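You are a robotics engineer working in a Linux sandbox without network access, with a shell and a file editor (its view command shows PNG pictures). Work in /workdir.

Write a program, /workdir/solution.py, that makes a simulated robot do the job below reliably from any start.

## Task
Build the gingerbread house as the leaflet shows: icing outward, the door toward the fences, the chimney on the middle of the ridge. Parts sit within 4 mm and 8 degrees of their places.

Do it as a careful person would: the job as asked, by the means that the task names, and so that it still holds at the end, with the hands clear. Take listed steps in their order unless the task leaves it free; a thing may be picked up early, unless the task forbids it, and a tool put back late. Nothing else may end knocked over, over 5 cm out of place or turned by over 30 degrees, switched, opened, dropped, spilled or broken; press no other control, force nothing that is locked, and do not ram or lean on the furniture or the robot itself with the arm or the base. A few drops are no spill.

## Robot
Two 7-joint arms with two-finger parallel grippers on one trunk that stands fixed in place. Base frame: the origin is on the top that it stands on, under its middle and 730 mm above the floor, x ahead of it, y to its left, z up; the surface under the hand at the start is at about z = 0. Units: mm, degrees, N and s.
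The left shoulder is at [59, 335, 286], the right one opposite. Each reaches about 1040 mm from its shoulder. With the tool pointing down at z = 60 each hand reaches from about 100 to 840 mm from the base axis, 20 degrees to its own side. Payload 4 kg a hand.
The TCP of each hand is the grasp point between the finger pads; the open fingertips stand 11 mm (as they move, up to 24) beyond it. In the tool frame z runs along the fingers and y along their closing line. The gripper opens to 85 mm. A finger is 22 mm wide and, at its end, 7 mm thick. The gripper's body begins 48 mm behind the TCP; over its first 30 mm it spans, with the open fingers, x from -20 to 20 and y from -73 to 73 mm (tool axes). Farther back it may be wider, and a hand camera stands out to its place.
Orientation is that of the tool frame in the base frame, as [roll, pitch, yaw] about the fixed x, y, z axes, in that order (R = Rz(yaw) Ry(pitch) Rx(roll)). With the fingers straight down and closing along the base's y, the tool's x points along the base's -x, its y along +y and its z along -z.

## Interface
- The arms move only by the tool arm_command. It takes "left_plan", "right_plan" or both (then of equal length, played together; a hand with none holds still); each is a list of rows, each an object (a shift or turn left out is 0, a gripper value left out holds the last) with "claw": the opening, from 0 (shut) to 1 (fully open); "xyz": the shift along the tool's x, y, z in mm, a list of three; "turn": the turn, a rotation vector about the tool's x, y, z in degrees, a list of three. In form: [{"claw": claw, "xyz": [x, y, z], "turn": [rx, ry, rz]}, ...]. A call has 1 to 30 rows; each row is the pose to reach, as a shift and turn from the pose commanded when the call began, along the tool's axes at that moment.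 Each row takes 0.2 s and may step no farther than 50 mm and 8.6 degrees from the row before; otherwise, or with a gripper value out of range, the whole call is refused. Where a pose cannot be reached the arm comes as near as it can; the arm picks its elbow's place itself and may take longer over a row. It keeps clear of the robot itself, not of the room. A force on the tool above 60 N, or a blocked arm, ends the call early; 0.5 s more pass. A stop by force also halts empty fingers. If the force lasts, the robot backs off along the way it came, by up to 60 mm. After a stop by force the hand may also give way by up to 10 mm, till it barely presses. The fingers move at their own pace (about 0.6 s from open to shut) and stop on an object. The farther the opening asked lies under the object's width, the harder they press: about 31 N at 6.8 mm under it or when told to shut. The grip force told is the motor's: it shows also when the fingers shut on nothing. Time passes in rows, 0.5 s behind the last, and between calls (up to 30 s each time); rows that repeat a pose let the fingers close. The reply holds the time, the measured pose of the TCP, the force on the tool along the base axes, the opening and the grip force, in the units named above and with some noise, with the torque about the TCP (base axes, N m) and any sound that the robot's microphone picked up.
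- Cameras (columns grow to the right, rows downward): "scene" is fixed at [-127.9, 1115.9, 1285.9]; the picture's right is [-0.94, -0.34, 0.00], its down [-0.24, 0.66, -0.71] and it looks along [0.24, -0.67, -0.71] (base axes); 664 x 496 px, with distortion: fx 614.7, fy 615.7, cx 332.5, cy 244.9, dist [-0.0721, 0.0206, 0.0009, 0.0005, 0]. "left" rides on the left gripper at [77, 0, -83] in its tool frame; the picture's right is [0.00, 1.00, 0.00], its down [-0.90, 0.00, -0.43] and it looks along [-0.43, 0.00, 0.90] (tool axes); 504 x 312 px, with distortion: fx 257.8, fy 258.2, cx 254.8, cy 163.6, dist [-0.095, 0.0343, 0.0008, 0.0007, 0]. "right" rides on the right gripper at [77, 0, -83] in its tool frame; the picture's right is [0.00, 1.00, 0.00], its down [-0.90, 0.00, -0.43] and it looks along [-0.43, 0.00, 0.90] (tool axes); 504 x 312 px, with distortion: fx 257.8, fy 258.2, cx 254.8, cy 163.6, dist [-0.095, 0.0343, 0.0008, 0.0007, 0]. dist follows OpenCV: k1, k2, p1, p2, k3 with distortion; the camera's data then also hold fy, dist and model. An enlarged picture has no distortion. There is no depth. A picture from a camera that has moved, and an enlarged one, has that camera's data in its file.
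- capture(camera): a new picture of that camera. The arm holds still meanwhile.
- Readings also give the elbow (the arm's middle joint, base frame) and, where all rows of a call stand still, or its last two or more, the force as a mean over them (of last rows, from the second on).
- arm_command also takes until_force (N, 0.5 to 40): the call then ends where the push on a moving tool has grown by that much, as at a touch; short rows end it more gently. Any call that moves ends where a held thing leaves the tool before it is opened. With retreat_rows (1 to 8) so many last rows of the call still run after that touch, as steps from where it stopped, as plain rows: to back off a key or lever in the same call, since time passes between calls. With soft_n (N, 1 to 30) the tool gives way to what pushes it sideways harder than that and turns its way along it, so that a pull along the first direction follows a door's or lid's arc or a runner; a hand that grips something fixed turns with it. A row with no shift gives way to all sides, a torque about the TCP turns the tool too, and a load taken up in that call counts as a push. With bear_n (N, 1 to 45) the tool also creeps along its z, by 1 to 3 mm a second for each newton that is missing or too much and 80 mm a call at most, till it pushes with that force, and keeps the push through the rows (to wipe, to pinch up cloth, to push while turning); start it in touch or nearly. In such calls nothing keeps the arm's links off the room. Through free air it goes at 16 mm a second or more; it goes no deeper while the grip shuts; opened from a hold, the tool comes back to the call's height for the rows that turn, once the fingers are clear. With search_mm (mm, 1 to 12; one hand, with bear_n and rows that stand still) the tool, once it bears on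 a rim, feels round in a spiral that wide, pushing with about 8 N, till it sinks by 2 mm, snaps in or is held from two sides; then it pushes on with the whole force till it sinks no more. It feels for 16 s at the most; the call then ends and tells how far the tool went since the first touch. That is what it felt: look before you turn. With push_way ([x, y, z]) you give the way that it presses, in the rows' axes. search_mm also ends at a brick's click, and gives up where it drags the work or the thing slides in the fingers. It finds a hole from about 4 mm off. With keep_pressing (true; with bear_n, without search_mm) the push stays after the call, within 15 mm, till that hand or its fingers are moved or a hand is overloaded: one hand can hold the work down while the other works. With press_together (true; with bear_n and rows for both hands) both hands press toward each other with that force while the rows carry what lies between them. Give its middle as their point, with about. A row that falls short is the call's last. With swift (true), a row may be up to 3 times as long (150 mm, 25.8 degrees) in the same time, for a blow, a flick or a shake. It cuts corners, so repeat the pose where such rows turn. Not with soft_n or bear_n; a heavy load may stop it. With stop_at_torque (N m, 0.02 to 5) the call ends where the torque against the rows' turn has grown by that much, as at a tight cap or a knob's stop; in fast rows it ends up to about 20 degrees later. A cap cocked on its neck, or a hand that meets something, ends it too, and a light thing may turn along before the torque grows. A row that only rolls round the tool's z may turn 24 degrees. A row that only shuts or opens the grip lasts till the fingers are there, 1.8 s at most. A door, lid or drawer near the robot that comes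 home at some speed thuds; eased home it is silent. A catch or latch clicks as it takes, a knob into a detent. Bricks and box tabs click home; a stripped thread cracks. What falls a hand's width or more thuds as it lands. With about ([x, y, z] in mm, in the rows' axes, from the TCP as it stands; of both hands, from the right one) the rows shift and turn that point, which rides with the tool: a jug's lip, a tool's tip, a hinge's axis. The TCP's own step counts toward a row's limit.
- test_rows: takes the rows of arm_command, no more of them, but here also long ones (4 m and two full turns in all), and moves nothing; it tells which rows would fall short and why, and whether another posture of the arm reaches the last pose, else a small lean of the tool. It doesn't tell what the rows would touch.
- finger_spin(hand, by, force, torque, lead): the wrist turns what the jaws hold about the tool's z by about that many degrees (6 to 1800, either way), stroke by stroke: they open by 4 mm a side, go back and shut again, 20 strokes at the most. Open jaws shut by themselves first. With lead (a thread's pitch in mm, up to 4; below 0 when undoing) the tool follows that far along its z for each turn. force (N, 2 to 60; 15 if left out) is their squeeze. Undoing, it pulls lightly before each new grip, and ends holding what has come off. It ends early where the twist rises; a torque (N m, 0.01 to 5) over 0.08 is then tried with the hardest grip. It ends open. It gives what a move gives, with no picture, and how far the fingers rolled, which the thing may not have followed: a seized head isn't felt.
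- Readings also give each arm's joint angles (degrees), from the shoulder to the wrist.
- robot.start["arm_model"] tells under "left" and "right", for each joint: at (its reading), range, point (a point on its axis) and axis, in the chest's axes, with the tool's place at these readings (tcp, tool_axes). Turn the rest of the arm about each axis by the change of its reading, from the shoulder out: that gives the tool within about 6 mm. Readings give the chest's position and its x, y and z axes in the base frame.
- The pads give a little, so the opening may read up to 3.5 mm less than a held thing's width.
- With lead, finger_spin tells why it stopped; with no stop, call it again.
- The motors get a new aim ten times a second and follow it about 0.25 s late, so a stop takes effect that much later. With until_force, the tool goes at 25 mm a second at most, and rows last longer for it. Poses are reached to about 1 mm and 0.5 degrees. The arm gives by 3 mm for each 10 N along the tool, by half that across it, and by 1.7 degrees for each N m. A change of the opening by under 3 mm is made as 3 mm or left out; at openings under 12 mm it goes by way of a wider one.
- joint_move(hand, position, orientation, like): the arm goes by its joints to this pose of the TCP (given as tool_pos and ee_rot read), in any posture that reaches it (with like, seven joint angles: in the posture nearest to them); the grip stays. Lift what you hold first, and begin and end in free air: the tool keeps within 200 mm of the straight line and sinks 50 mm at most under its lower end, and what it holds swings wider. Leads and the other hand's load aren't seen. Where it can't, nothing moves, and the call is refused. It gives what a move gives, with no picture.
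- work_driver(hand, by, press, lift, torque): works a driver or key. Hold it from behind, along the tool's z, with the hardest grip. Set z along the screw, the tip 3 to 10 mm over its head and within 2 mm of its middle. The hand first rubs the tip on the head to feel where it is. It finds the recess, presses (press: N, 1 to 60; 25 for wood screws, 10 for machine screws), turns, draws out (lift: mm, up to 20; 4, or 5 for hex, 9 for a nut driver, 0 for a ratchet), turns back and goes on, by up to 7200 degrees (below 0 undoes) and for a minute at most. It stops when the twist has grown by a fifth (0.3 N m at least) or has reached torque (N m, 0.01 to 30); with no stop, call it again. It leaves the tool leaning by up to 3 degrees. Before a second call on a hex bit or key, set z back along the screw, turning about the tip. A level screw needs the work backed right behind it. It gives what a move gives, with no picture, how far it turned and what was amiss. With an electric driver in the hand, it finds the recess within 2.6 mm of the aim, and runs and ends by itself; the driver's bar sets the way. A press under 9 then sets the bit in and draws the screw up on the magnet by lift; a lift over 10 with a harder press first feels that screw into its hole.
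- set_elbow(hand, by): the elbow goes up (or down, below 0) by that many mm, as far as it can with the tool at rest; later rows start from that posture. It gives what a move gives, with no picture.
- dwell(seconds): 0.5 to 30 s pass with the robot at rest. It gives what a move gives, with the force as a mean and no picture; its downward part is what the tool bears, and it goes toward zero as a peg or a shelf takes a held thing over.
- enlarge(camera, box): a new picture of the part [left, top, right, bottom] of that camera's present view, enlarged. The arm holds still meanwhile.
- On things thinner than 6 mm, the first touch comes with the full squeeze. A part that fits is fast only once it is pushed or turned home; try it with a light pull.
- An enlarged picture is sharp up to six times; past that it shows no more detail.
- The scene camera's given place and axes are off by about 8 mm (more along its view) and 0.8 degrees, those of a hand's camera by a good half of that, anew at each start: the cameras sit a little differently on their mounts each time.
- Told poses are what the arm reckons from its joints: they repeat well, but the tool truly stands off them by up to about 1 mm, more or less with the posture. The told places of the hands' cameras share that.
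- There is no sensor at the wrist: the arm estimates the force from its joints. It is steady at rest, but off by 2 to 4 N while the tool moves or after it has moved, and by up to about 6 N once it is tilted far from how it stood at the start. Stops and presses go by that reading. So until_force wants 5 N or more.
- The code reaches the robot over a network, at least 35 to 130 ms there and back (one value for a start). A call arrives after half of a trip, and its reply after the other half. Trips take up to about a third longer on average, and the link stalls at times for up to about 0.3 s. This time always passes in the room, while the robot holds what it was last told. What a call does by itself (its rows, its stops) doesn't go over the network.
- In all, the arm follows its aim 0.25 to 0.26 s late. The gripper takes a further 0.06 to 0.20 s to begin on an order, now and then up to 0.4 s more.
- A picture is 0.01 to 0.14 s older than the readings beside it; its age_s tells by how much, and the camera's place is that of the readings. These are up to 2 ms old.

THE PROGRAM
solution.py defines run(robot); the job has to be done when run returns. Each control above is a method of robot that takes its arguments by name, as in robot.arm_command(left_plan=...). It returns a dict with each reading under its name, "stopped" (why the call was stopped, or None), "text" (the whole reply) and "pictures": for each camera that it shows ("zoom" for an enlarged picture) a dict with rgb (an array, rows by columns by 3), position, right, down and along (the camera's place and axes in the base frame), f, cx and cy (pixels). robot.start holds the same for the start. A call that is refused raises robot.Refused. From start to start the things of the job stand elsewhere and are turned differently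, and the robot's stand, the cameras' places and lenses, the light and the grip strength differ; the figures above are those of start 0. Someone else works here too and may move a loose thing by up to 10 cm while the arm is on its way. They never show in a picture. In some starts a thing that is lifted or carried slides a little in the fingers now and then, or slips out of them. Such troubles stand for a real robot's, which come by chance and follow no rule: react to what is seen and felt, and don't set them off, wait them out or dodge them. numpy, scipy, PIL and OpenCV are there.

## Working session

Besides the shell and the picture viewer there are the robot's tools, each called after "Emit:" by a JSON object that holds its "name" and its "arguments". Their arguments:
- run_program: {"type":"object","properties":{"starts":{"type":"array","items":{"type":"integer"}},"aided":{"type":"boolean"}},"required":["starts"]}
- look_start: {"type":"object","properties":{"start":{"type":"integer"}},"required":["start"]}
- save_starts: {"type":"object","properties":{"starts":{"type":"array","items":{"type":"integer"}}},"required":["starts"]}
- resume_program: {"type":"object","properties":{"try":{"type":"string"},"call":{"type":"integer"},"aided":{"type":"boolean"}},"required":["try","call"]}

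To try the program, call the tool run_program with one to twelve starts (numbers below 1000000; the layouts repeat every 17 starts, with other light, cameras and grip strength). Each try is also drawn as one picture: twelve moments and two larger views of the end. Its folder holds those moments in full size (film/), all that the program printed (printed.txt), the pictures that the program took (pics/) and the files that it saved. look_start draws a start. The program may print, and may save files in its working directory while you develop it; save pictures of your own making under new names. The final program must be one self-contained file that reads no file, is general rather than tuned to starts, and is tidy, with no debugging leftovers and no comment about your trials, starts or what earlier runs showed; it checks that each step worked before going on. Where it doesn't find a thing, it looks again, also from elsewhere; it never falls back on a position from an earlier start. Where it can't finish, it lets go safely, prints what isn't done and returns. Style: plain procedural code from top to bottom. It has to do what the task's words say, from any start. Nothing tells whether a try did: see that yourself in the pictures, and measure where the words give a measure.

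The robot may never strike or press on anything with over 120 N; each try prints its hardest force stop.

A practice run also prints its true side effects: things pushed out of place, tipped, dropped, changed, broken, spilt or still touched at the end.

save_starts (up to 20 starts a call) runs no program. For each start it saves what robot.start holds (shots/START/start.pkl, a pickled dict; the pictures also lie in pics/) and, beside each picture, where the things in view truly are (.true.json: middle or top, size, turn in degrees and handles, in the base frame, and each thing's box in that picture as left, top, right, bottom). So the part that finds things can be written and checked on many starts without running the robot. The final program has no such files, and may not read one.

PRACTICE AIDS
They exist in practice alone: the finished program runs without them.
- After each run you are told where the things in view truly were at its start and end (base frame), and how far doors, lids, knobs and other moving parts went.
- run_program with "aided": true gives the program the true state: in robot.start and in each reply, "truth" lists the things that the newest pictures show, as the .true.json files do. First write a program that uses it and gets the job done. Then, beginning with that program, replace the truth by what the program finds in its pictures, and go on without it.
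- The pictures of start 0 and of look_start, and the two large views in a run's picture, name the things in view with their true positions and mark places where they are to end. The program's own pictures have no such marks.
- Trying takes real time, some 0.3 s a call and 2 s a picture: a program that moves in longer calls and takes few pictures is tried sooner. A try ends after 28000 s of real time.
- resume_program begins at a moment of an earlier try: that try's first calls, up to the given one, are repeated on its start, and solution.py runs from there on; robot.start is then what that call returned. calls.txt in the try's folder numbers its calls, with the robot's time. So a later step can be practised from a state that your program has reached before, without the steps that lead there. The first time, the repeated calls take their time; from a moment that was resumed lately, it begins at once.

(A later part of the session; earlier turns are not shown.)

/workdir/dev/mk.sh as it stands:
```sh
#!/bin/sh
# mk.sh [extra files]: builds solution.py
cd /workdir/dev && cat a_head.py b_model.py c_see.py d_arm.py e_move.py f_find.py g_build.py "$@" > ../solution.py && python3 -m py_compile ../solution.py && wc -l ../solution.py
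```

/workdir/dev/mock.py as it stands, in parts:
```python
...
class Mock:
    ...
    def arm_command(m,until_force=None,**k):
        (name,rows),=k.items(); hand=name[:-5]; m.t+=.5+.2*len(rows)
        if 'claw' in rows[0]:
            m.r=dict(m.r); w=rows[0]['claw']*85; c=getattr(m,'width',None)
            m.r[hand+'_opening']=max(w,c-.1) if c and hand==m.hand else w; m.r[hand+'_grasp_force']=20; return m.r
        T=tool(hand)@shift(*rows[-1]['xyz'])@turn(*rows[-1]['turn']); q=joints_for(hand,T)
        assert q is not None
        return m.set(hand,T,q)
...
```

```bash
cd /workdir && dev/mk.sh && md5sum solution.py dev/final_v2.py && cat dev/q0.py && cat dev/g_build.py
```

```text
1814 ../solution.py
1e3b419e67b18ca386e4b57b6e14e757  solution.py
1e3b419e67b18ca386e4b57b6e14e757  dev/final_v2.py
def go(robot, h, *os):
    r = robot.arm_command(**{h + '_plan': [{'claw': o / 85} for o in os]})
    print('go', os, 't %.2f' % r['t'], r[h + '_opening'], r[h + '_grasp_force'], r[h + '_ft_force'], (r['stopped'] or '')[:60], [l for l in r['text'].split('\n') if 'heard' in l])
    return r
def hand_of(robot):
    return min(('left', 'right'), key=lambda h: robot.start[h + '_opening'])


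# ---------------------------------------------------------------- grips and ways

def grips(point, yaws, leans, depth, width, cost=0., top=np.eye(4)):
    """Grips from a piece's top whose fingertips end `depth` beyond a point; at yaw 0 they close along its y."""
    return [dict(pose=shift(*point) @ top @ turn(z=yaw) @ turn(y=180 + lean) @ shift(z=depth - fingertip(width)),
                 width=width, cost=cost + abs(lean) / 20) for yaw in yaws for lean in leans]


def face_grips(z, depth, asides=(0,)):
    """Grips on the faces of a standing plate, so far to the side of its middle."""
    return [g for y in asides for g in grips((0, y, z), FACES, (*SLIGHT, 8, -8), depth, 7, abs(y) / 8)]


def edge_grips(y, z, yaw, width):
    """Grips on the edges of a plate that lies on either face."""
    return [g for side, mirror, lean, short in product((1, -1), (1, -1) if y else [1], (0, 15, -15), (0, 1.5))
            for g in grips((-2 * side, y * mirror, z), (yaw * mirror * side, yaw * mirror * side + 180), [lean],
                           -abs(lean) / 7 - short, width, 3 + 3.5 * short, turn(y=90 * side))]


def chimney_grips(z, leans, depth, cost):
    """Grips on either pair of the chimney's sides; from above they meet its cap, which is wider."""
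    cap = 2.5 * (z > 20)
    return (grips((0, 0, z), FACES, leans, depth, 26 + cap, cost)
            + grips((0, 0, z), ENDS, leans, depth, 32 + cap, cost + .5))


FACES, ENDS, ROUND = (90, 270), (0, 180), range(0, 360, 30)
SLIGHT, ABOVE, ASIDE = (0, 15, -15, 30, -30), (0, 20, -20, 45, -45), (60, -60, 75, -75, 90, -90)
BELOW = (*range(90, 160, 10), 180, *range(-150, -80, 10))
GABLE = face_grips(103, 19)
GRIPS = {
    'door gable': GABLE,
    'window gable': GABLE,
    'wall': face_grips(52, 19, (0, 14, -14)) + edge_grips(25, 36.5, 90, 73),
    'roof': grips((0, 0, 16), ROUND, [0], 6.5, 21) + grips((0, 0, 17), ROUND, [20, -20], 3.5, 21, 4),
    'chimney': (chimney_grips(31, ABOVE, 10, 0) + chimney_grips(39, ABOVE, 6, 2) + chimney_grips(31, ASIDE, 4, 0)
                + chimney_grips(31, ASIDE, -3, 2) + chimney_grips(14, BELOW, 3, 0) + chimney_grips(14, BELOW, -5, 2)
                + [g for x, (depth, cost) in product((90, -90), ((-2, 2), (-5, 4)))
                   for g in grips((0, 0, 23.5), ENDS, np.arange(-45, 46, 7.5), depth, 47, cost, turn(x=x))]),
    'fir': face_grips(60, 19) + edge_grips(0, 4, 0, 18),
    'lamp': grips((0, 0, 67.3), ROUND, (0, -20, -45), 12, 17) + grips((0, 0, 30), ROUND, (90, -90), 3.5, 9.5),
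    'fence': face_grips(32, 11, (0, 7, -7, 12, -12, 20, -20)) + edge_grips(22, 20, 90, 40) + edge_grips(0, 14, 0, 70),
}

# The last poses on the way into place, as shifts and turns from it. A wall goes down between the gables at a slant.
SLOT = [(0, 0, 18, 0, 0, 0), (0, 0, 0, 0, 0, 0)]
WAYS = {'wall': [(0, 0, 20, 0, 0, 25), *SLOT], 'roof': [(-2.5, 0, 4, 0, 0, 0), (-.5, 0, .4, 0, 0, 0)],
        'chimney': [(0, 0, 7, 0, 0, 0), (0, 0, .5, 0, 0, 0)]}
# For plates, candy and blocks: the width up to which a row holds, the force that is enough, and the mm to try.
SQUEEZES = [(10, 2, (.8, 1, 1, 1.2, 1.4, 1.7, 2.2, 3)), (22, 5, (3, 3.5, 4, 5, 6)), (85, 3, (2.3, 2.9, 3.5, 4.2, 5, 6))]
ATTEMPTS = 8
NUDGES = [(0, 0), (1, 0), (-1, 0), (0, 1.1), (0, -1.1), (1.8, .8), (-1.8, -.8)]


def goal_of(piece):
    return S['base'] @ piece['goal']


def way_in(piece):
    return [goal_of(piece) @ step_of(d) for d in WAYS.get(piece['kind'], SLOT)]


def taking(hand, piece, grip):
    """The room for taking a piece with a grip, and the tool's poses before, at and after that."""
    at, solids, wide = piece['T'] @ grip['pose'], standing(piece), hand_balls(min(grip['width'] + 16, 85))
    before = stand_off(hand, at, -at[:3, 2], wide, standing()) if room_along(hand, [at], wide, solids) > 0 else None
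    if before is None:
        return -99., None
    ways = [piece['T'][:3, 2]] if upright(piece['kind'], piece['T']) else [UP] + [-at[:3, 2]] * (at[2, 2] < -.7).item()
    room, best = room_along(hand, [before, at], wide, solids), (-99., None)
    for way in ways:
        after = stand_off(hand, at, way, loaded(grip['width'], piece['kind'], inv(grip['pose'])), solids)
        lifting = -99. if after is None else min(room, room_along(hand, [at, after], hand_balls(grip['width']), solids))
        if lifting > best[0] + 1:
            best = lifting, [before, at, after]
    return best


def setting(hand, piece, way, in_hand, width):
    """The room for setting a held piece down along a way, and the tool's poses over it, on it and after it."""
    kind, solids, wide = piece['kind'], standing(piece), hand_balls(min(width + 12, 85))
    poses = [T @ inv(in_hand) for T in way]
    hover = stand_off(hand, poses[0], UP, loaded(width, kind, in_hand), solids)
    away = stand_off(hand, poses[-1], -poses[-1][:3, 2], wide, solids + solids_of(kind, way[-1]))
    if hover is None or away is None:
        return -99., None
    room = min(room_along(hand, [hover, *poses], hand_balls(width), solids),
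               room_along(hand, [poses[-1], away], wide, solids))
    return room, [hover, *poses, away]


def roomiest(options, room_of):
    """Of options that begin with a cost, the one whose room is worth most (8 mm are enough) less its cost."""
    best, score = None, -np.inf
    for option in sorted(options, key=lambda o: o[0]):
        if 8 - option[0] <= score:
            break
        room = room_of(*option[1:])
        worth = np.interp(room, [.5, 4, 8], [-8, 4, 8]) - option[0]
        if room > .5 and worth > score:
            best, score = option[1:], worth
    return best


def best_way_round(hand, piece, way, in_hand, width):
    """Of the like ways round in which a held piece may be set down, the best as a pose in the hand; or None."""
    now, options = np.array(S['reading'][hand + '_joint angles']), []
    for same in MODELS[piece['kind']]['same']:
        q = joints_for(hand, way[-1] @ inv(in_hand @ same))
        options += [(np.abs(q - now).max() / 150, in_hand @ same)] if q is not None else []
    best = roomiest(options, lambda held: setting(hand, piece, way, held, width)[0])
    return best and best[0]


def swept(T, opening, back):
    """Balls for the room that a gripper needs to draw back from a pose."""
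    return np.vstack([moved_balls(T @ shift(z=-d), hand_balls(min(opening, 85))) for d in np.arange(0, back + 1, 6)])


def offers(hand, kind, giving, taking_over):
    """Poses of a piece, the low ones first, in which two grips on it lean down alike, each from its own side."""
    a, b = giving[:3, 2], taking_over[:3, 2]
    level = Rotation.align_vectors([-UP, [0, -SIDE[hand], 0]], unit(np.array([a + b - .05 * giving[:3, 0], a - b])))[0]
    level = turn(*level.as_rotvec(degrees=True)) @ shift(*-MODELS[kind]['mid'])
    for height in np.linspace(40, 260, 1500):
        spot = put(S['base'], [*S['dice'].uniform([-90, -240], [60, 240]), height])
        yield shift(*spot) @ turn(*S['dice'].normal(0, [15, 25, 30])) @ level


def meeting(hand, piece, in_hand, width):
    """A grip with which the other hand can take a held piece over and set it down, and where that can be; or None."""
    other, kind, solids, options = OTHER[hand], piece['kind'], standing(piece), []
    holding, leaving = swept(inv(in_hand), width, 0), swept(inv(in_hand), width + 12, 48)
    for grip in GRIPS[kind]:
        gap = min(ball_gap(holding, swept(grip['pose'], grip['width'] + 12, 48)).min(),
                  ball_gap(leaving, swept(grip['pose'], grip['width'], 0)).min())
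        options += [(grip['cost'] - min(gap, 12) / 2, grip)] if gap > 3 else []
    load, bare = loaded(width, kind, in_hand), hand_balls(85)
    for _, grip in sorted(options, key=lambda o: o[0]):
        if best_way_round(other, piece, way_in(piece), inv(grip['pose']), grip['width']) is None:
            continue
        for T in offers(hand, kind, inv(in_hand), grip['pose']):
            giver, taker = T @ inv(in_hand), T @ grip['pose']
            q, r = forward(hand, giver), forward(other, taker)
            if (q is not None and r is not None and gaps(hand, [q], load, solids)[0] > 25
                    and ball_gap(arm_at(hand, q, bare[-8:]), arm_at(other, r, bare[-8:])).min() > 25
                    and room_along(other, [taker, taker @ shift(z=-60)], bare, solids) > 25
                    and room_along(hand, [giver, giver @ shift(z=-60)], load, solids) > 25):
                return grip, T
    return None


def choose_grip(piece):
    """The hand and grip that take a piece to its place, or else to where the other hand can take it over; or None."""
    firsts, options = [], []
    for hand, grip in product(SIDE, GRIPS[piece['kind']]):
        q = joints_for(hand, piece['T'] @ grip['pose'])
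        if q is None:
            continue
        cost = grip['cost'] + (hand != nearer_hand(piece['T'][:3, 3]))
        firsts.append((cost + max(q[1], 30) / 20 + abs(q[6]) / 150, hand, grip))
        for same in MODELS[piece['kind']]['same']:
            r = joints_for(hand, goal_of(piece) @ same @ grip['pose'])
            if r is not None:
                effort = cost + np.abs(q - r).max() / 150 + max(q[1], r[1], 30) / 20
                options.append((effort, hand, grip, inv(same @ grip['pose'])))

    def direct(hand, grip, in_hand):
        room = taking(hand, piece, grip)[0]
        return room if room < .5 else min(room, setting(hand, piece, way_in(piece), in_hand, grip['width'])[0])

    def handed_over(hand, grip):
        room = taking(hand, piece, grip)[0]
        return room if room > .5 and meeting(hand, piece, inv(grip['pose']), grip['width']) else -99.

    best = roomiest(options, direct) or roomiest(firsts, handed_over)
    return best and best[:2]


# ---------------------------------------------------------------- handling

def squeeze(hand, piece, grip):
    """Grips a piece evenly and just hard enough to carry it, as gingerbread dents. Tells whether the fingers met it."""
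    width = grip['width']
    enough, unders = next(row[1:] for row in SQUEEZES if width < row[0])
    for _ in range(3):
        aside = apart(tool(hand), piece['T'] @ grip['pose'])[1]
        if abs(aside) > .4:
            glide(hand, S['aim'][hand] @ shift(y=aside))
    for under in unders:
        jaws(hand, width - under)
        if enough < S['reading'][hand + '_grasp_force'] < 15:
            return S['reading'][hand + '_opening'] < width + 3
        jaws(hand, width + 8)
    return False


def hold(hand, piece, width):
    """Notes how a piece sits in the fingers, and whether their opening shows that it has been pressed thinner."""
    in_hand, opening = inv(tool(hand)) @ piece['T'], S['reading'][hand + '_opening']
    piece.update({'in hand': in_hand, 'width': width, 'opening': opening})
    thickness = (opening + .3) / width + .02
    if .6 < thickness < .96 and piece['kind'] != 'lamp':
        piece['dent'] = inv(in_hand) @ np.diag([1, thickness, 1, 1]) @ in_hand
    S['held'][hand] = piece


def holder():
    """The hand that holds a piece, or None."""
    return next(iter(S['held']), None)


def let_go(hand, width):
    S['held'].pop(hand, None)
    jaws(hand, width + 4)
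    jaws(hand, width + 12)


def still_there(hand, piece, views):
    """Sees from where the hand is that a loose piece has not been moved, and refines its pose."""
    kind, T, solids = piece['kind'], piece['T'] @ piece['dent'], standing(piece)
    view = close_up(hand, kind, T)
    seen, share, count = fit(kind, T, [view], solids, (2, 2, 2, 2, 2, 2), (4, 2.5, 1.5))
    gone = agreement(kind, T, [view], solids, share) < .25 or np.linalg.norm(middle(kind, seen) - middle(kind, T)) > 5
    if gone and count > 15 and not upright(kind, T):
        return False
    views.append(view)
    piece['T'] = fit(kind, T, views, solids, (3, 3, 3, 3, 3, 3), (2.5, 1.5, 1.5))[0] @ inv(piece['dent'])
    return True


def close_in(hand, at):
    """Moves the open fingers onto the line of a grip and then along it. Tells whether they got there."""
    glide(hand, at @ shift(z=apart(at, S['aim'][hand])[2]))
    return glide(hand, at, 4, True) or np.linalg.norm(apart(at, tool(hand))[:3]) < 2.5


def pick(piece, views):
    """Takes a piece that some views show and lifts it clear."""
    choice = choose_grip(piece)
    if not choice:
        raise Hitch('there is no room to take it')
    hand, grip = choice
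    before, at, after = taking(hand, piece, grip)[1]
    jaws(hand, grip['width'] + 16)
    claim(hand, [before, at, after], riding_on(hand))
    travel(hand, before)
    if not still_there(hand, piece, views):
        raise Hitch('it has been moved')
    if not (close_in(hand, piece['T'] @ grip['pose']) and still_there(hand, piece, views)
            and squeeze(hand, piece, grip)):
        jaws(hand, grip['width'] + 16)
        glide(hand, before)
        raise Hitch('the fingers missed it')
    hold(hand, piece, grip['width'])
    piece['taken from'] = piece['T']
    glide(hand, shift(*after[:3, 3] - at[:3, 3]) @ S['aim'][hand], 6)


def watch(piece):
    """Views of a piece from both hands, tied to the base."""
    return [anchored(close_up(hand, piece['kind'], piece['T']), standing()) for hand in SIDE]


def measure_held(hand, piece):
    """Measures how a piece sits in the fingers; it may have slid or swung in them, and it is squashed a little."""
    T, squash = tool(hand), np.diag([1, 1 - .005 * S['reading'][hand + '_grasp_force'], 1, 1])
    pads, roll = T @ shift(z=12), 6 if piece['kind'] == 'lamp' else 1.5
    slips = [(slide, swing) for swing in (0, 9, -9, 20, -20, 35, -35) for slide in (0, 8, 16)]
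    starts = [shift(z=-slide) @ pads @ turn(y=swing) @ shift(z=-12) @ squash @ piece['in hand']
              for slide, swing in slips]
    seen, sure = best_fit(piece, starts, watch(piece), (4, 1, 5, roll, 8, roll), pads)
    if sure < .35:
        raise Hitch('it cannot be made out in the fingers')
    piece['in hand'] = step_of(apart(T @ squash, seen))
    piece['T'] = T @ piece['in hand']


def present(hand, piece, poses, watched):
    """Carries a piece to the first of some poses of the tool, brings the other camera up, and measures the piece."""
    claim(hand, poses, riding_on(hand))
    travel(hand, poses[0])
    jaws(OTHER[hand], 85)
    hiding = np.vstack([STAND, arm_at(hand, joints_for(hand, watched), hand_balls(piece['width']))])
    own_eye = eye_of(hand, watched)[:3, 3]
    look_at(OTHER[hand], piece['kind'], watched @ piece['in hand'], standing(piece), [own_eye], hiding)
    measure_held(hand, piece)


def hand_over(hand, piece):
    """Passes a piece to the other hand, which can set it down."""
    other, found = OTHER[hand], meeting(hand, piece, piece['in hand'], piece['width'])
    if not found:
        raise Hitch('there is no way to set it down')
    grip, offered = found[0], found[1] @ inv(piece['in hand'])
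    present(hand, piece, [offered], offered)
    S['claimed'][hand] = []
    before = piece['T'] @ grip['pose'] @ shift(z=-60)
    jaws(other, grip['width'] + 12)
    travel(other, before)
    measure_held(hand, piece)
    if not (close_in(other, piece['T'] @ grip['pose']) and squeeze(other, piece, grip)):
        jaws(other, grip['width'] + 12)
        glide(other, before)
        raise Hitch('the other hand missed it')
    width = piece['width']
    hold(other, piece, grip['width'])
    try:
        let_go(hand, width)
    finally:
        jaws(hand, width + 12)
        glide(hand, S['aim'][hand] @ shift(z=-60), 6)
    measure_held(other, piece)


def line_up(hand, piece, target, slack):
    """Brings a held piece to a pose by sight, if it can to within slack (mm across, mm along, degrees)."""
    for _ in range(3):
        T = target @ inv(piece['in hand'])
        if np.linalg.norm(apart(target, piece['T'])[3:]) < .5:
            T = shift(*tool(hand)[:3, 3] - S['aim'][hand][:3, 3] + target[:3, 3] - piece['T'][:3, 3]) @ S['aim'][hand]
        free = glide(hand, T, 4, True)
        measure_held(hand, piece)
        d = apart(target, piece['T'])
        excess = np.array([np.linalg.norm(d[:2]), abs(d[2]), np.linalg.norm(d[3:])]) - slack
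        if excess.max() < 0 or not free:
            break
    return excess.max() < 1.5


def sink(hand, piece, above, goal):
    """Lowers a piece that is lined up above its goal, into a slot in two goes. Tells whether it got down."""
    out = unit(above[:3, 3] - goal[:3, 3])

    def height():
        return (piece['T'][:3, 3] - goal[:3, 3]) @ out

    for level in (9.5, 0) if height() > 14 else [0]:
        glide(hand, along_way(S['aim'][hand], out, level - height()), 2, True)
        measure_held(hand, piece)
        if height() > level + 2:
            return False
    return True


def place(hand, piece, way):
    """Carries a piece over the start of a way and sets it down along that, while the other hand's camera watches."""
    in_hand = best_way_round(hand, piece, way, piece['in hand'], piece['width'])
    if in_hand is None:
        raise Hitch('there is no room to set it down')
    piece['in hand'], piece['T'] = in_hand, tool(hand) @ in_hand
    poses = setting(hand, piece, way, in_hand, piece['width'])[1]
    present(hand, piece, poses, poses[-3])
    room, poses = setting(hand, piece, way, piece['in hand'], piece['width'])
    if room < -1:
        raise Hitch('it has turned too far in the fingers')
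    way_back = [poses[0]]
    glide(hand, poses[0])
    for T in way[:-2]:
        if not line_up(hand, piece, T, (1.5, 3, 2)):
            break
        way_back.append(S['aim'][hand])
    else:
        for nudge in NUDGES:
            if not line_up(hand, piece, way[-2] @ shift(*nudge), (.7, 1.2, .9)):
                break
            above = S['aim'][hand]
            if sink(hand, piece, *way[-2:]):
                let_go(hand, piece['width'])
                glide(hand, S['aim'][hand] @ shift(z=apart(*poses[-2:])[2]), 6)
                return
            glide(hand, above, 4)
            measure_held(hand, piece)
    for T in way_back[::-1]:
        glide(hand, T, 4)
    raise Hitch('it does not go in')


def put_back(hand, piece):
    place(hand, piece, [shift(z=height) @ piece['taken from'] for height in (18, .5)])


def lay_down(hand, piece):
    """Lets go of a piece where it was taken from, or else on what lies under it."""
    try:
        put_back(hand, piece)
    except Hitch:
        start, drop = S['aim'][hand], 0
        while room_along(hand, [shift(z=-drop - 2) @ start], riding_on(hand), standing(piece)) > 0:
            drop += 2
        glide(hand, shift(z=-drop) @ start, 6, True)
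        let_go(hand, piece['width'])
        glide(hand, S['aim'][hand] @ shift(z=-50), 6)


def off_place(piece):
    """How far a piece is from its place, in mm and degrees."""
    kind, goal = piece['kind'], goal_of(piece)
    turned = min(np.linalg.norm(apart(goal @ same, piece['T'])[3:]) for same in MODELS[kind]['same'])
    return (np.linalg.norm(middle(kind, goal) - middle(kind, piece['T'])),
            angle(goal[:3, 2], piece['T'][:3, 2]) if kind == 'lamp' else turned)


def sits_right(piece, views, spare):
    """Measures a piece that has been set down, which may have tipped since, and judges it with mm to spare."""
    starts = [piece['T'] @ turn(x, y) for x, y in ((0, 0), (0, 10), (0, -10), (10, 0), (-10, 0))]
    piece['T'], sure = best_fit(piece, starts, views, (3, 3, 3, 8, 8, 4))
    distance, turned = off_place(piece)
    return sure > .35 and distance < 4 - spare and turned < 8 - 2 * spare


# ---------------------------------------------------------------- the job

def make_pieces():
    """The pieces in the leaflet's order, with their places on the base."""
    sides = (('left', 1), ('right', -1))
    rows = [('door gable', 'door gable', shift(-15.1, 0, -14)),
            ('window gable', 'window gable', shift(85, 0, -14) @ turn(z=180))]
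    rows += [(name + ' wall', 'wall', shift(35, 56.5 * s, -14) @ turn(z=-90 * s)) for name, s in sides]
    rows += [(name + ' roof', 'roof', shift(35, 35.6 * s, 84) @ turn(x=-40 * s) @ turn(z=90 * s)) for name, s in sides]
    rows += [('chimney', 'chimney', shift(35, 0, 112.5))]
    rows += [(name + ' fir', 'fir', shift(-50, 98 * s, -14)) for name, s in sides]
    rows += [('lamp', 'lamp', shift(-53, 40, -14))]
    rows += [(name + ' fence', 'fence', shift(-87, 55 * s, -14)) for name, s in sides]
    return [{'name': name, 'kind': kind, 'goal': goal, 'T': None, 'last seen': goal, 'rack': [], 'dent': np.eye(4),
             'done': False} for name, kind, goal in rows]


def begin(robot):
    S.clear()
    S.update(robot=robot, reading=robot.start, pieces=make_pieces(), held={}, dice=np.random.default_rng(1))
    S['aim'] = {hand: tool(hand) for hand in SIDE}
    S['jaws'] = {hand: 85 for hand in SIDE}
    S['claimed'] = {hand: [] for hand in SIDE}
    S['mount'] = {hand: np.zeros(6) for hand in SIDE}
    S['balance'] = {hand: np.ones(3, np.float32) for hand in SIDE}
    S['strays'] = {hand: [] for hand in SIDE}
    S['eye'] = {hand: inv(tool(hand)) @ view_of(hand, robot.start['pictures'][hand])['told'] for hand in SIDE}


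def get_bearings():
    """Finds the base, calibrates both hand cameras on it, and finds the pieces."""
    S['base'] = find_base()
    S['unseen'] = True
    S['bases'], views = {}, []
    for hand in ('right', 'left'):
        park(OTHER[hand])
        S['bases'][hand] = calibrate_camera(hand)
        views += survey(hand)
    S['base'] = between(*S['bases'].values(), .5)
    take_stock(views)
    S['unseen'] = False


def near_place(piece):
    return piece['T'] is not None and not holder() and off_place(piece)[0] < 10


def try_piece(piece, spare):
    """Brings a piece to its place, unless a closer look shows it there already. Tells whether it sits right."""
    if not holder():
        views = locate(piece)
        if near_place(piece) and sits_right(piece, [anchored(view, standing()) for view in views], spare):
            return True
        pick(piece, views)
    if best_way_round(holder(), piece, way_in(piece), piece['in hand'], piece['width']) is None:
        hand_over(holder(), piece)
    place(holder(), piece, way_in(piece))
    return sits_right(piece, watch(piece), spare)


def fit_in(piece):
    """Tries a piece until it sits right, every other time with a fresh grip."""
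    for attempt in range(ATTEMPTS):
        try:
            if holder() and attempt % 2 == 0:
                put_back(holder(), piece)
            piece['done'] = try_piece(piece, 1.7 if attempt < 2 else 1)
        except Hitch as hitch:
            print('%s: %s' % (piece['name'], hitch))
        S['claimed'] = {hand: [] for hand in SIDE}
        if piece['done']:
            return
    if not near_place(piece):
        raise Hitch('giving up at the ' + piece['name'])


def inspect():
    """Looks at the house from all round; pieces that no longer sit right count as not done."""
    views, centre = [], put(S['base'], [0, 0, 50])
    for hand in SIDE:
        park(OTHER[hand])
        jaws(hand, 85)
        for around, rise in ((-35, 45), (-115, 35)):
            look_along(hand, centre, around * SIDE[hand], rise, 340)
            views.append(anchored(snap(hand, centre, 125), standing()))
    for piece in S['pieces']:
        piece['done'] = piece['done'] and sits_right(piece, views, .7)


def run(robot):
    """Builds the four walls and inspects them, then builds the rest and inspects it all, mending what is amiss."""
    begin(robot)
    try:
        get_bearings()
        for stage in (S['pieces'][:4], S['pieces']):
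            for _ in range(3):
                for piece in stage:
                    if not piece['done']:
                        fit_in(piece)
                inspect()
                if all(piece['done'] for piece in stage):
                    break
    except Hitch as hitch:
        print(hitch)
    try:
        for hand, piece in list(S['held'].items()):
            lay_down(hand, piece)
        for hand in SIDE if 'base' in S else []:
            park(hand)
    except Hitch as hitch:
        print(hitch)
    undone = [p['name'] for p in S['pieces'] if not p['done']]
    print('Not done: ' + ', '.join(undone) if undone else 'The house is built.')
```

```bash
cd /workdir && cat dev/d_arm.py | sed -n 1,200p | grep -n "def jaws" -A32; grep -n "def jaws" -A32 dev/e_move.py; grep -n "def command" -A45 dev/*.py | head -90; cat dev/z_sq.py | head -60
```

```text
168:def jaws(hand, opening):
169-    if S['jaws'][hand] != min(opening, 85):
170-        S['jaws'][hand] = min(opening, 85)
171-        act('arm_command', **{hand + '_plan': [{'claw': S['jaws'][hand] / 85}] * 2})
172-
173-
174-def glide(hand, T, pace=12., feel=False):
175-    """Goes straight to a pose, in rows of `pace` mm; with feel it stops at a touch. Tells whether it got there."""
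176-    start = S['aim'][hand]
177-    d = apart(start, T)
178-    length = np.linalg.norm(d[:3])
179-    n = min(int(max(length / pace, np.linalg.norm(d[3:]) / 4)) + 1, 30)
180-    rows = [{'xyz': list(d[:3] * s), 'turn': list(d[3:] * s)} for s in np.linspace(0, 1, n + 1)[1:]]
181-    stopped = act('arm_command', **{hand + '_plan': rows}, **({'until_force': 7} if feel else {}))
182-    if not stopped:
183-        S['aim'][hand] = T
184-    elif "on the row's line" in stopped and length > 1:
185-        S['aim'][hand] = between(start, T, np.clip(apart(start, tool(hand))[:3] @ d[:3] / length ** 2, 0, 1))
186-    else:
187-        S['aim'][hand] = tool(hand)
188-    return not stopped
189-
190-
191-def follow(hand, stops):
192-    """Goes through some postures; a leg that the robot refuses is taken in halves."""
193-    for q in stops:
194-        now, T = np.array(S['reading'][hand + '_joint angles']), pose_of(hand, q)[0]
195-        try:
196-            stopped = act('joint_move', hand=hand, position=list(T[:3, 3]), like=list(q),
197-                          orientation=list(Rotation.from_matrix(T[:3, :3]).as_euler('xyz', degrees=True)))
198-        except Refusal:
199-            if np.abs(q - now).max() < 20:
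200-                raise

import pickle as _p
_R = []
_PLANS = [(6.2,), (10.5, 6.2), (6.7,), (10.5, 6.7), (15, 6.2), (12, 6.45)]
def squeeze(hand, width):
    rob, dice, home = S['robot'], np.random.default_rng(int(S['reading']['t'] * 10)), S['aim'][hand]
    def go(o):
        r = S['reading'] = rob.arm_command(**{hand + '_plan': [{'claw': o / 85}] * 2}); S['jaws'][hand] = o
        return r['t'], r[hand + '_opening'], r[hand + '_grasp_force']
    for k in range(45):
        plan, off = _PLANS[dice.integers(len(_PLANS))], dice.uniform(-1.3, 1.3)
        glide(hand, home @ shift(y=off))
        t = S['reading']['t']
        got = [go(o) for o in plan] + [go(plan[-1])]
        _R.append((S['now'], hand, k, plan, off, t, got))
        go(23)
        if max(g[2] for g in got) > 12 or min(g[1] for g in got) < 5.7: break
    _p.dump(_R, open('sq.pkl', 'wb'))
    return False
def run(robot):
    begin(robot); get_bearings()
    for p in S['pieces']:
        if p['kind'] in ('roof', 'chimney', 'lamp'): continue
        S['now'] = p['name']
        try: pick(p)
        except Hitch as h: pass
        S['claimed'] = {hand: [] for hand in SIDE}
```

```bash
cd /workdir && ls runs | tail -30; sed -n 312,345p runs/035_start2021/calls.txt | cut -c1-260
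```

```text
033_start1011
033_start1012
034_start2006
034_start2007
034_start2008
034_start2009
034_start2010
034_start2011
034_start2012
034_start2013
034_start2014
034_start2015
035_start2016
035_start2017
035_start2018
035_start2019
035_start2020
035_start2021
035_start2022
035_start3009
035_start3014
035_start3025
036_start2007
036_start2016
036_start2021
036_start3009
036_start3014
036_start3025
037_start2021
038_start2021
312 542.8 s joint_move
313 546.1 s joint_move
314 549.9 s joint_move
315 553.7 s joint_move
316 554.8 s joint_move
317 554.8 s enlarge
318 555.7 s arm_command
319 558.7 s arm_command
320 558.8 s enlarge
321 560.2 s arm_command
322 561.1 s arm_command
323 562.3 s arm_command
324 563.7 s arm_command
325 564.9 s arm_command
326 566.1 s arm_command
327 567.9 s arm_command
328 569.1 s arm_command
329 570.2 s arm_command
330 571.4 s arm_command
331 572.8 s arm_command
332 574.4 s arm_command
333 577.4 s joint_move
334 579.2 s joint_move
335 582.3 s joint_move
336 582.4 s enlarge
337 582.5 s enlarge
338 583.4 s arm_command
339 585.4 s arm_command
340 585.5 s enlarge
341 585.6 s enlarge
342 587.1 s arm_command
343 587.1 s enlarge
344 587.2 s enlarge
345 588.5 s arm_command
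```

```bash
cd /workdir && cat dev/z_log.py | head -90; ls runs/*/log.txt | wc -l; grep -n "chimney" runs/036_start3025/log.txt | head -20
```

```text
# ================================================================ development logging
import pickle as _pk, time as _tm, traceback as _tb
np.set_printoptions(precision=1, suppress=True, linewidth=200)
_L = {'f': None, 'truth': [], 'views': [], 'n': 0}
_NAME = {'wall': 'gingerbread wall', 'fir': 'gingerbread fir', 'fence': 'gingerbread fence', 'roof': 'gingerbread roof',
         'chimney': 'gingerbread chimney', 'lamp': 'candy lamp', 'base': 'slotted base'}
def _log(*a):
    if _L['f'] is None: _L['f'] = open('log.txt', 'w'); _L['t0'] = _tm.time(); _L['d'] = open('dump.pkl', 'wb')
    print('%4.0f' % S['reading']['t'], *a, file=_L['f'], flush=True)
def _dump(tag, **k):
    if _L['f'] is None: _log('')
    _pk.dump(dict(tag=tag, t=S['reading']['t'], **k), _L['d']); _L['d'].flush()
def _state():
    return {k: v for k, v in S.items() if k not in ('robot', 'reading')}
def _true(kind, T):
    c = [t for t in _L['truth'] if t['name'] == _NAME.get(kind, kind)]
    if not c or T is None: return ''
    t = min(c, key=lambda t: np.linalg.norm(middle(kind, T) - t['centre']))
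    return 'true %s yaw %.0f tilt %.0f err %s' % ([int(x) for x in t['centre']], t['yaw'], t['tilt'], middle(kind, T) - t['centre'])
def _pose(kind, T):
    return '%s %s' % (middle(kind, T), Rotation.from_matrix(T[:3, :3]).as_euler('xyz', degrees=True))
class _Robot:
    def __init__(s, r): s.r, s.start, s.Refused = r, r.start, r.Refused
    def __getattr__(s, name):
        def call(**k):
            try: out = getattr(s.r, name)(**k)
            except s.r.Refused as e:
                _log('REFUSED', name, str(e)[:200]); raise
            _L['n'] += 1
            if out.get('truth'): _L['truth'] = out['truth']
            extra = [l for l in out.get('text', '').split('\n') if l.startswith(('heard', 'hardest', 'stopped'))]
            extra = [l for l in extra if not l.startswith('hardest') or l != _L.get('hard')]
            for l in extra:
                if l.startswith('hardest'): _L['hard'] = l
            if extra: _log('  #%d' % _L['n'], name, [l[:110] for l in extra])
            return out
        return call
def _wrap(name):
    def deco(f):
        old = globals()[name]
        globals()[name] = lambda *a, **k: f(old, *a, **k)
    return deco
@_wrap('make_view')
def _(old, picture, hand, balls):
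    v = old(picture, hand, balls); v['id'] = len(_L['views']); _L['views'].append(0)
    _dump('view', id=v['id'], hand=hand, balls=balls.astype(np.float32), pic={**picture, 'rgb': cv2.imencode('.png', picture['rgb'])[1]}, truth=_L['truth'])
    return v
@_wrap('best_fit')
def _(old, piece, starts, views, slack, about=None):
    used = []; kind = piece['kind']
    T, sure = old(piece, (used.append(s) or s for s in starts), views, slack, about); starts = used
    _dump('fit', name=piece['name'], kind=kind, starts=starts, views=[(v['id'], v['camera']) for v in views], slack=slack, about=about, T=T, sure=sure, state=_state())
    _L['fit'] = 'v%s n%d sure %.2f moved %s' % ([v['id'] for v in views], len(starts), sure, apart(starts[0], T))
    return T, sure
@_wrap('calibrate')
def _(old, hand, views, base):
    b, share = old(hand, views, base); _log('calibrate', hand, '%.2f' % share, S['mount'][hand], apart(np.eye(4), b), _true('base', b)); return b, share
@_wrap('take_stock')
def _(old, views):
    _dump('stock', views=[(v['id'], v['camera']) for v in views], state=_state())
    old(views)
    for p in S['pieces']: _log('stock', p['name'], p['T'] is not None and _pose(p['kind'], p['T']))
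@_wrap('likely')
def _(old, kind, rests, views, region):
    _dump('likely', kind=kind, views=[(v['id'], v['camera']) for v in views], state=_state())
    out = old(kind, rests, views, region); _log('  likely', kind, ['%.2f %s' % (r, middle(kind, T).round().astype(int)) for r, T in out[:4]]); return out
@_wrap('confirm')
def _(old, piece, T):
    out = old(piece, T); _log('  confirm', bool(out), _L.get('fit'), _true(piece['kind'], piece['T'] if out else T)); return out
@_wrap('choose_grip')
def _(old, piece):
    r = old(piece)
    if r: Z = piece['T'] @ r[1]['pose']; _log('  grip', r[0], 'w', r[1]['width'], 'lean %.0f yaw %.0f' % (angle(r[1]['pose'][:3, 2], -UP), np.degrees(np.arctan2(Z[1, 0], Z[0, 0]))))
    return r
@_wrap('still_there')
def _(old, hand, piece, views):
    T = piece['T']; out = old(hand, piece, views); _log('  still', out, 'v%d' % (len(_L['views']) - 1), apart(T, piece['T']), _true(piece['kind'], piece['T'])); return out
@_wrap('squeeze')
def _(old, hand, piece, grip):
    _L['sq'] = []; a = apart(tool(hand), piece['T'] @ grip['pose'])[1]; out = old(hand, piece, grip)
    _log('  squeeze', out, grip['width'], 'aside %.1f>%.1f' % (a, apart(tool(hand), piece['T'] @ grip['pose'])[1]), *_L['sq'][::2]); return out
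@_wrap('jaws')
def _(old, hand, opening):
    old(hand, opening); _L.setdefault('sq', []).append('%.1f:%.1f/%.1f' % (opening, S['reading'][hand + '_opening'], S['reading'][hand + '_grasp_force']))
@_wrap('measure_held')
def _(old, hand, piece):
    try: old(hand, piece)
    finally: _log('    held', _L.get('fit'), '| goal', apart(goal_of(piece) @ min(MODELS[piece['kind']]['same'], key=lambda s: np.linalg.norm(apart(goal_of(piece) @ s, piece['T'])[3:])), piece['T']), _true(piece['kind'], piece['T']))
116
11:  85   likely chimney ['3.78 [183 427  17]', '0.77 [ 223 -248   15]', '0.62 [179 273  18]', '0.53 [ 373 -172   33]']
18:  85 stock chimney [183.4 426.9  17. ] [  88.7    0.1 -115.8]
111: 485 == chimney call 286 real 597
162: 925   HITCH giving up at the chimney
163: 930 END ['chimney', 'left fir', 'right fir', 'lamp', 'left fence', 'right fence'] real 1104
```

```bash
cd /workdir && for f in runs/0{2,3}*/log.txt; do awk -v f=$f '/== chimney/{c=1} /== left fir/{c=0} c&&/squeeze/{print substr(f,6,13), $0}' $f; done | cut -c1-210 | tail -90
```

```text
020_start105/  546   squeeze True 26.2 27.5 4.0
020_start113/  513   squeeze True 31.0 31.9 4.8
020_start121/  592   squeeze True 23.5 24.8 7.1
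020_start121/  646   squeeze True 24.3 25.2 3.4
020_start121/  700   squeeze True 23.5 24.8 6.3
020_start129/  496   squeeze True 23.7 25.2 5.8
020_start129/  517   squeeze True 32.2 34.4 6.1
020_start137/  496   squeeze True 26.2 27.7 4.1
020_start145/  529   squeeze True 25.0 26.4 4.3
020_start153/  526   squeeze True 23.7 25.3 3.8
020_start153/  564   squeeze True 32.2 34.4 5.2
020_start169/  594   squeeze True 23.7 24.9 7.3
020_start169/  633   squeeze True 32.2 34.4 5.9
020_start73/l  534   squeeze True 44.1 46.1 4.0
020_start73/l  589   squeeze True 44.7 46.4 3.9
020_start73/l  616   squeeze True 26.2 28.8 4.7
020_start81/l  536   squeeze True 26.2 27.6 3.5
020_start89/l  500   squeeze True 26.2 28.0 3.3
020_start97/l  487   squeeze True 26.2 27.6 4.3
028_start107/  565   squeeze True 47 aside 0.3>1.1 44.7:46.5/4.6
028_start107/  609   squeeze True 28.5 aside 0.1>-0.2 26.2:28.4/4.0
028_start121/  543   squeeze True 34.5 aside 0.4>0.5 32.2:33.7/3.9
028_start169/  536   squeeze True 26.0 aside -0.0>-0.0 23.7:24.9/6.9
028_start169/  560   squeeze True 34.5 aside 0.1>0.2 32.2:33.9/7.2
028_start170/  535   squeeze True 26.0 aside 0.2>-0.0 23.7:25.2/4.5
028_start170/  570   squeeze True 34.5 aside -0.0>-0.3 32.2:34.4/4.9
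028_start180/  567   squeeze True 26.0 aside 0.1>-0.1 23.7:25.2/3.8
028_start180/  604   squeeze True 34.5 aside -0.4>-0.6 32.2:34.0/4.1
028_start182/  532   squeeze True 28.5 aside -0.5>0.0 26.2:27.6/3.5
028_start184/  482   squeeze True 28.5 aside -0.2>-0.3 26.2:27.6/3.5
028_start188/  526   squeeze True 28.5 aside -0.3>-0.3 26.2:27.5/3.1
028_start194/  508   squeeze True 28.5 aside 0.2>0.2 26.2:28.0/2.9 25.6:27.6/4.6
028_start90/l  524   squeeze True 47 aside -0.5>0.0 44.7:46.0/4.2
028_start90/l  556   squeeze True 34.5 aside 0.1>-0.8 32.2:34.4/5.1
028_start97/l  508   squeeze True 28.5 aside 0.1>0.2 26.2:27.6/3.9
029_start169/  496   squeeze True 26.0 aside 0.0>-0.2 23.7:25.2/7.0
029_start169/  584   squeeze True 34.5 aside -0.2>0.3 32.2:34.4/6.9
029_start186/  533   squeeze True 26.0 aside -0.4>-0.4 23.7:25.2/3.7
029_start186/  559   squeeze True 34.5 aside -0.3>-0.5 32.2:34.0/4.3
029_start187/  536   squeeze True 26.0 aside -0.1>-0.0 23.7:25.2/3.6
029_start187/  574   squeeze True 34.5 aside -0.2>0.4 32.2:34.3/3.8
029_start197/  530   squeeze True 26.0 aside -0.1>-0.2 23.7:24.1/0.8 23.1:23.5/1.8 22.5:23.5/2.1 21.8:23.5/5.8
029_start197/  560   squeeze True 34.5 aside -0.2>0.4 32.2:34.4/5.2
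029_start203/  524   squeeze True 26.0 aside 0.2>0.3 23.7:25.2/5.2
029_start203/  558   squeeze True 34.5 aside -0.1>-0.2 32.2:34.3/4.9
029_start209/  537   squeeze True 47 aside 0.1>0.1 44.7:46.0/3.1
029_start209/  566   squeeze True 28.5 aside -0.2>0.3 26.2:28.0/5.8
029_start73/l  538   squeeze True 47 aside -0.5>-0.2 44.7:46.1/1.8 44.1:45.5/3.3
029_start73/l  569   squeeze True 28.5 aside 0.5>0.2 26.2:28.8/4.6
032_start169/  523   squeeze True 26.0 aside 0.2>0.2 23.7:24.9/6.6
032_start169/  551   squeeze True 34.5 aside 0.0>0.6 32.2:34.4/7.2
032_start169/  601   squeeze True 26.0 aside -0.0>1.1 23.7:23.5/3.1
032_start169/  663   squeeze True 32.0 aside 0.5>0.2 29.7:30.5/0.2 29.1:30.0/3.0 28.5:32.5/0.0 27.8:28.0/0.0 27.0:28.8/6.5
032_start169/  718   squeeze True 28.5 aside -0.2>-0.2 26.2:28.3/6.5
032_start192/  633   squeeze True 47 aside -0.6>-0.1 44.7:46.1/2.6 44.1:45.6/2.6 43.5:45.1/4.8
032_start192/  664   squeeze True 28.5 aside 0.4>0.9 26.2:28.5/5.5
032_start197/  532   squeeze True 26.0 aside 0.0>-0.0 23.7:25.2/3.4
032_start197/  556   squeeze True 34.5 aside 0.1>-0.5 32.2:33.9/4.0
032_start209/  573   squeeze True 47 aside 0.1>-0.2 44.7:46.0/3.0 44.1:45.2/4.8
032_start209/  603   squeeze True 28.5 aside 0.1>0.9 26.2:28.4/4.8
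032_start221/  546   squeeze True 28.5 aside 0.1>0.3 26.2:26.2/0.1 25.6:25.9/0.9 25.0:25.6/1.6 24.3:25.0/0.0 23.5:23.0/25.9 22.5:24.0/4.6
032_start226/  560   squeeze True 47 aside 1.6>-0.6 44.7:46.0/2.8 44.1:45.5/0.9 43.5:45.2/5.5
032_start226/  590   squeeze True 28.5 aside -0.1>0.2 26.2:28.5/6.2
032_start237/  508   squeeze True 26.0 aside -0.4>-0.3 23.7:25.1/4.3
032_start237/  531   squeeze True 34.5 aside 0.2>-0.2 32.2:34.0/5.1
032_start244/  646   squeeze True 28.5 aside 0.4>0.3 26.2:27.6/4.0
036_start2007  530   squeeze True 28.5 aside -0.2>-0.2 26.2:27.5/4.1
036_start2016  530   squeeze True 26.0 aside 0.0>0.0 23.7:25.2/4.3
036_start2016  561   squeeze True 34.5 aside -0.0>-2.3 32.2:33.9/3.7
036_start2021  593   squeeze True 28.5 aside 0.1>0.1 26.2:26.9/3.7
036_start3009  545   squeeze True 28.5 aside -0.4>0.5 26.2:26.0/0.4 25.6:26.0/0.0 25.0:25.6/1.9 24.3:25.6/2.9 23.5:25.3/5.3
036_start3014  550   squeeze True 47 aside -0.3>0.1 44.7:46.0/1.8 44.1:46.0/3.7
036_start3014  580   squeeze True 28.5 aside 0.1>0.6 26.2:28.1/3.9
036_start3025  536   squeeze False 47 aside -0.4>-0.1 44.7:44.3/0.1 44.1:44.3/0.1 43.5:43.6/1.1 42.8:43.2/1.8 42.0:45.7/0.1 41.0:41.0/0.8
036_start3025  598   squeeze False 47 aside 0.7>-0.3 44.7:45.4/0.1 44.1:43.9/0.0 43.5:43.2/0.1 42.8:43.2/0.0 42.0:42.1/0.1 41.0:41.8/0.3
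036_start3025  646   squeeze False 47 aside -0.1>-0.1 44.7:45.4/0.2 44.1:43.9/0.1 43.5:43.9/0.1 42.8:43.2/0.0 42.0:42.1/0.5 41.0:41.8/1.2
036_start3025  699   squeeze False 47 aside 0.1>0.6 44.7:45.4/0.1 44.1:44.3/0.1 43.5:43.2/0.0 42.8:43.2/0.1 42.0:42.5/0.0 41.0:41.8/0.6
036_start3025  761   squeeze False 47 aside -0.4>0.2 44.7:44.6/0.2 44.1:44.6/0.8 43.5:43.9/1.0 42.8:43.2/1.2 42.0:42.5/1.4 41.0:41.8/1.3
036_start3025  810   squeeze False 47 aside -0.3>-0.2 44.7:45.7/1.3 44.1:44.6/1.3 43.5:43.9/1.1 42.8:43.2/0.5 42.0:42.5/1.2 41.0:42.1/1.2
036_start3025  871   squeeze False 47 aside -0.1>0.2 44.7:44.6/0.8 44.1:43.9/0.8 43.5:43.9/0.5 42.8:43.6/1.1 42.0:42.8/1.2 41.0:41.0/1.4
036_start3025  922   squeeze False 47 aside -0.4>-0.4 44.7:44.6/0.1 44.1:43.9/0.1 43.5:43.9/0.0 42.8:42.8/0.0 42.0:42.1/0.5 41.0:41.8/1.9
```

```bash
cd /workdir && cat > dev/q1.py <<'E'
def go(robot, h, *os):
    r = robot.arm_command(**{h + '_plan': [{'claw': o / 85} for o in os]})
    return r, '%.1f/%.1f%s' % (r[h + '_opening'], r[h + '_grasp_force'], '!' if r['stopped'] else '')
def hand_of(robot):
    return min(('left', 'right'), key=lambda h: robot.start[h + '_opening'])
def cycles(robot, h, w, plan, n):
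    out = []
    for k in range(n):
        t = None
        for o in plan:
            r, s = go(robot, h, w + o, w + o)
        out.append(s)
        bad = r[h + '_grasp_force'] < 1.2 or r['stopped']
        go(robot, h, w + 16, w + 16)
        if bad: break
    print(plan, len(out), ' '.join(out))
    return not bad
E
cat dev/q1.py - > solution.py <<'E'
def run(robot):
    h = hand_of(robot); w = 28.5
    print(h, robot.start[h + '_opening'])
    cycles(robot, h, w, (1.0, -2.3), 40) and cycles(robot, h, w, (-2.3,), 40)
E
```

```text
(no output)
```

Emit:
{"name": "resume_program", "arguments": {"try": "035_start2021", "call": 320, "aided": true}}

```text
start 2021: the program ran to its end; ended at 563 s after 3 calls; force stops 0; side effects: none; picture: runs/039_start2021/film.png
truly, at the start (base frame, mm): door gable middle [470.0, 240.0, 76.0], turned -90.0 degrees; window gable middle [472.0, -300.0, 76.0], turned -90.0 degrees; gingerbread wall middle [412.0, 230.0, 49.0], turned -90.0 degrees; gingerbread wall middle [412.0, -290.0, 49.0], turned -90.0 degrees; gingerbread fir middle [357.0, 290.0, 53.0], turned -90.0 degrees; gingerbread fir middle [357.0, -350.0, 53.0], turned -90.0 degrees; gingerbread fence middle [357.0, 180.0, 32.0], turned -90.0 degrees; gingerbread fence middle [357.0, -240.0, 32.0], turned -90.0 degrees; gingerbread roof middle [222.0, 196.0, 25.0], turned -81.0 degrees; gingerbread roof middle [267.0, -265.0, 25.0], turned 0.0 degrees; gingerbread chimney middle [231.0, 357.0, 36.0], turned 103.0 degrees; candy lamp middle [267.0, -385.0, 50.0], turned -90.0 degrees; gingerbread leaflet middle [632.0, 83.0, 133.0], turned -96.0 degrees; slotted base middle [332.0, -30.0, 23.0], turned -90.0 degrees; pastry board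 middle [357.0, -30.0, 13.0], turned -90.0 degrees; red t-shirt middle [669.0, -317.0, 31.0], its own corners (two of the hem, then the upper outer ends) [[646.0, -346.0, 1.0], [654.0, -283.0, 1.0], [645.0, -230.0, 1.0], [707.0, -356.0, 1.0]], the middle of its top edge [681.0, -295.0, 58.0], 20% lying open
truly, at the end (base frame, mm): door gable middle [315.0, -31.0, 84.0], turned -90.0 degrees; gingerbread wall middle [367.0, 26.0, 57.0], turned 180.0 degrees; gingerbread fir middle [357.0, 290.0, 53.0], turned -90.0 degrees; gingerbread fence middle [357.0, 180.0, 32.0], turned -90.0 degrees; gingerbread roof middle [367.0, 14.0, 127.0], turned -89.0 degrees; gingerbread chimney middle [231.0, 357.0, 36.0], turned 104.0 degrees; candy lamp middle [267.0, -385.0, 50.0], turned -90.0 degrees; spider plant middle [590.0, 636.0, 376.0], turned -90.0 degrees; slotted base middle [332.0, -30.0, 23.0], turned -90.0 degrees; pastry board middle [357.0, -30.0, 13.0], turned -90.0 degrees; top right linen drawer middle [512.0, 704.0, 46.0], slid to 0.0 (shut 0.0, open 304.0)
truly, parts that move: top right linen drawer slides from 0 (shut) to 304 (open) mm: 0 at the start, 0 to 0 on the way, 0 at the end
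right 44.4
(1.0, -2.3) 1 27.6/3.0!
```

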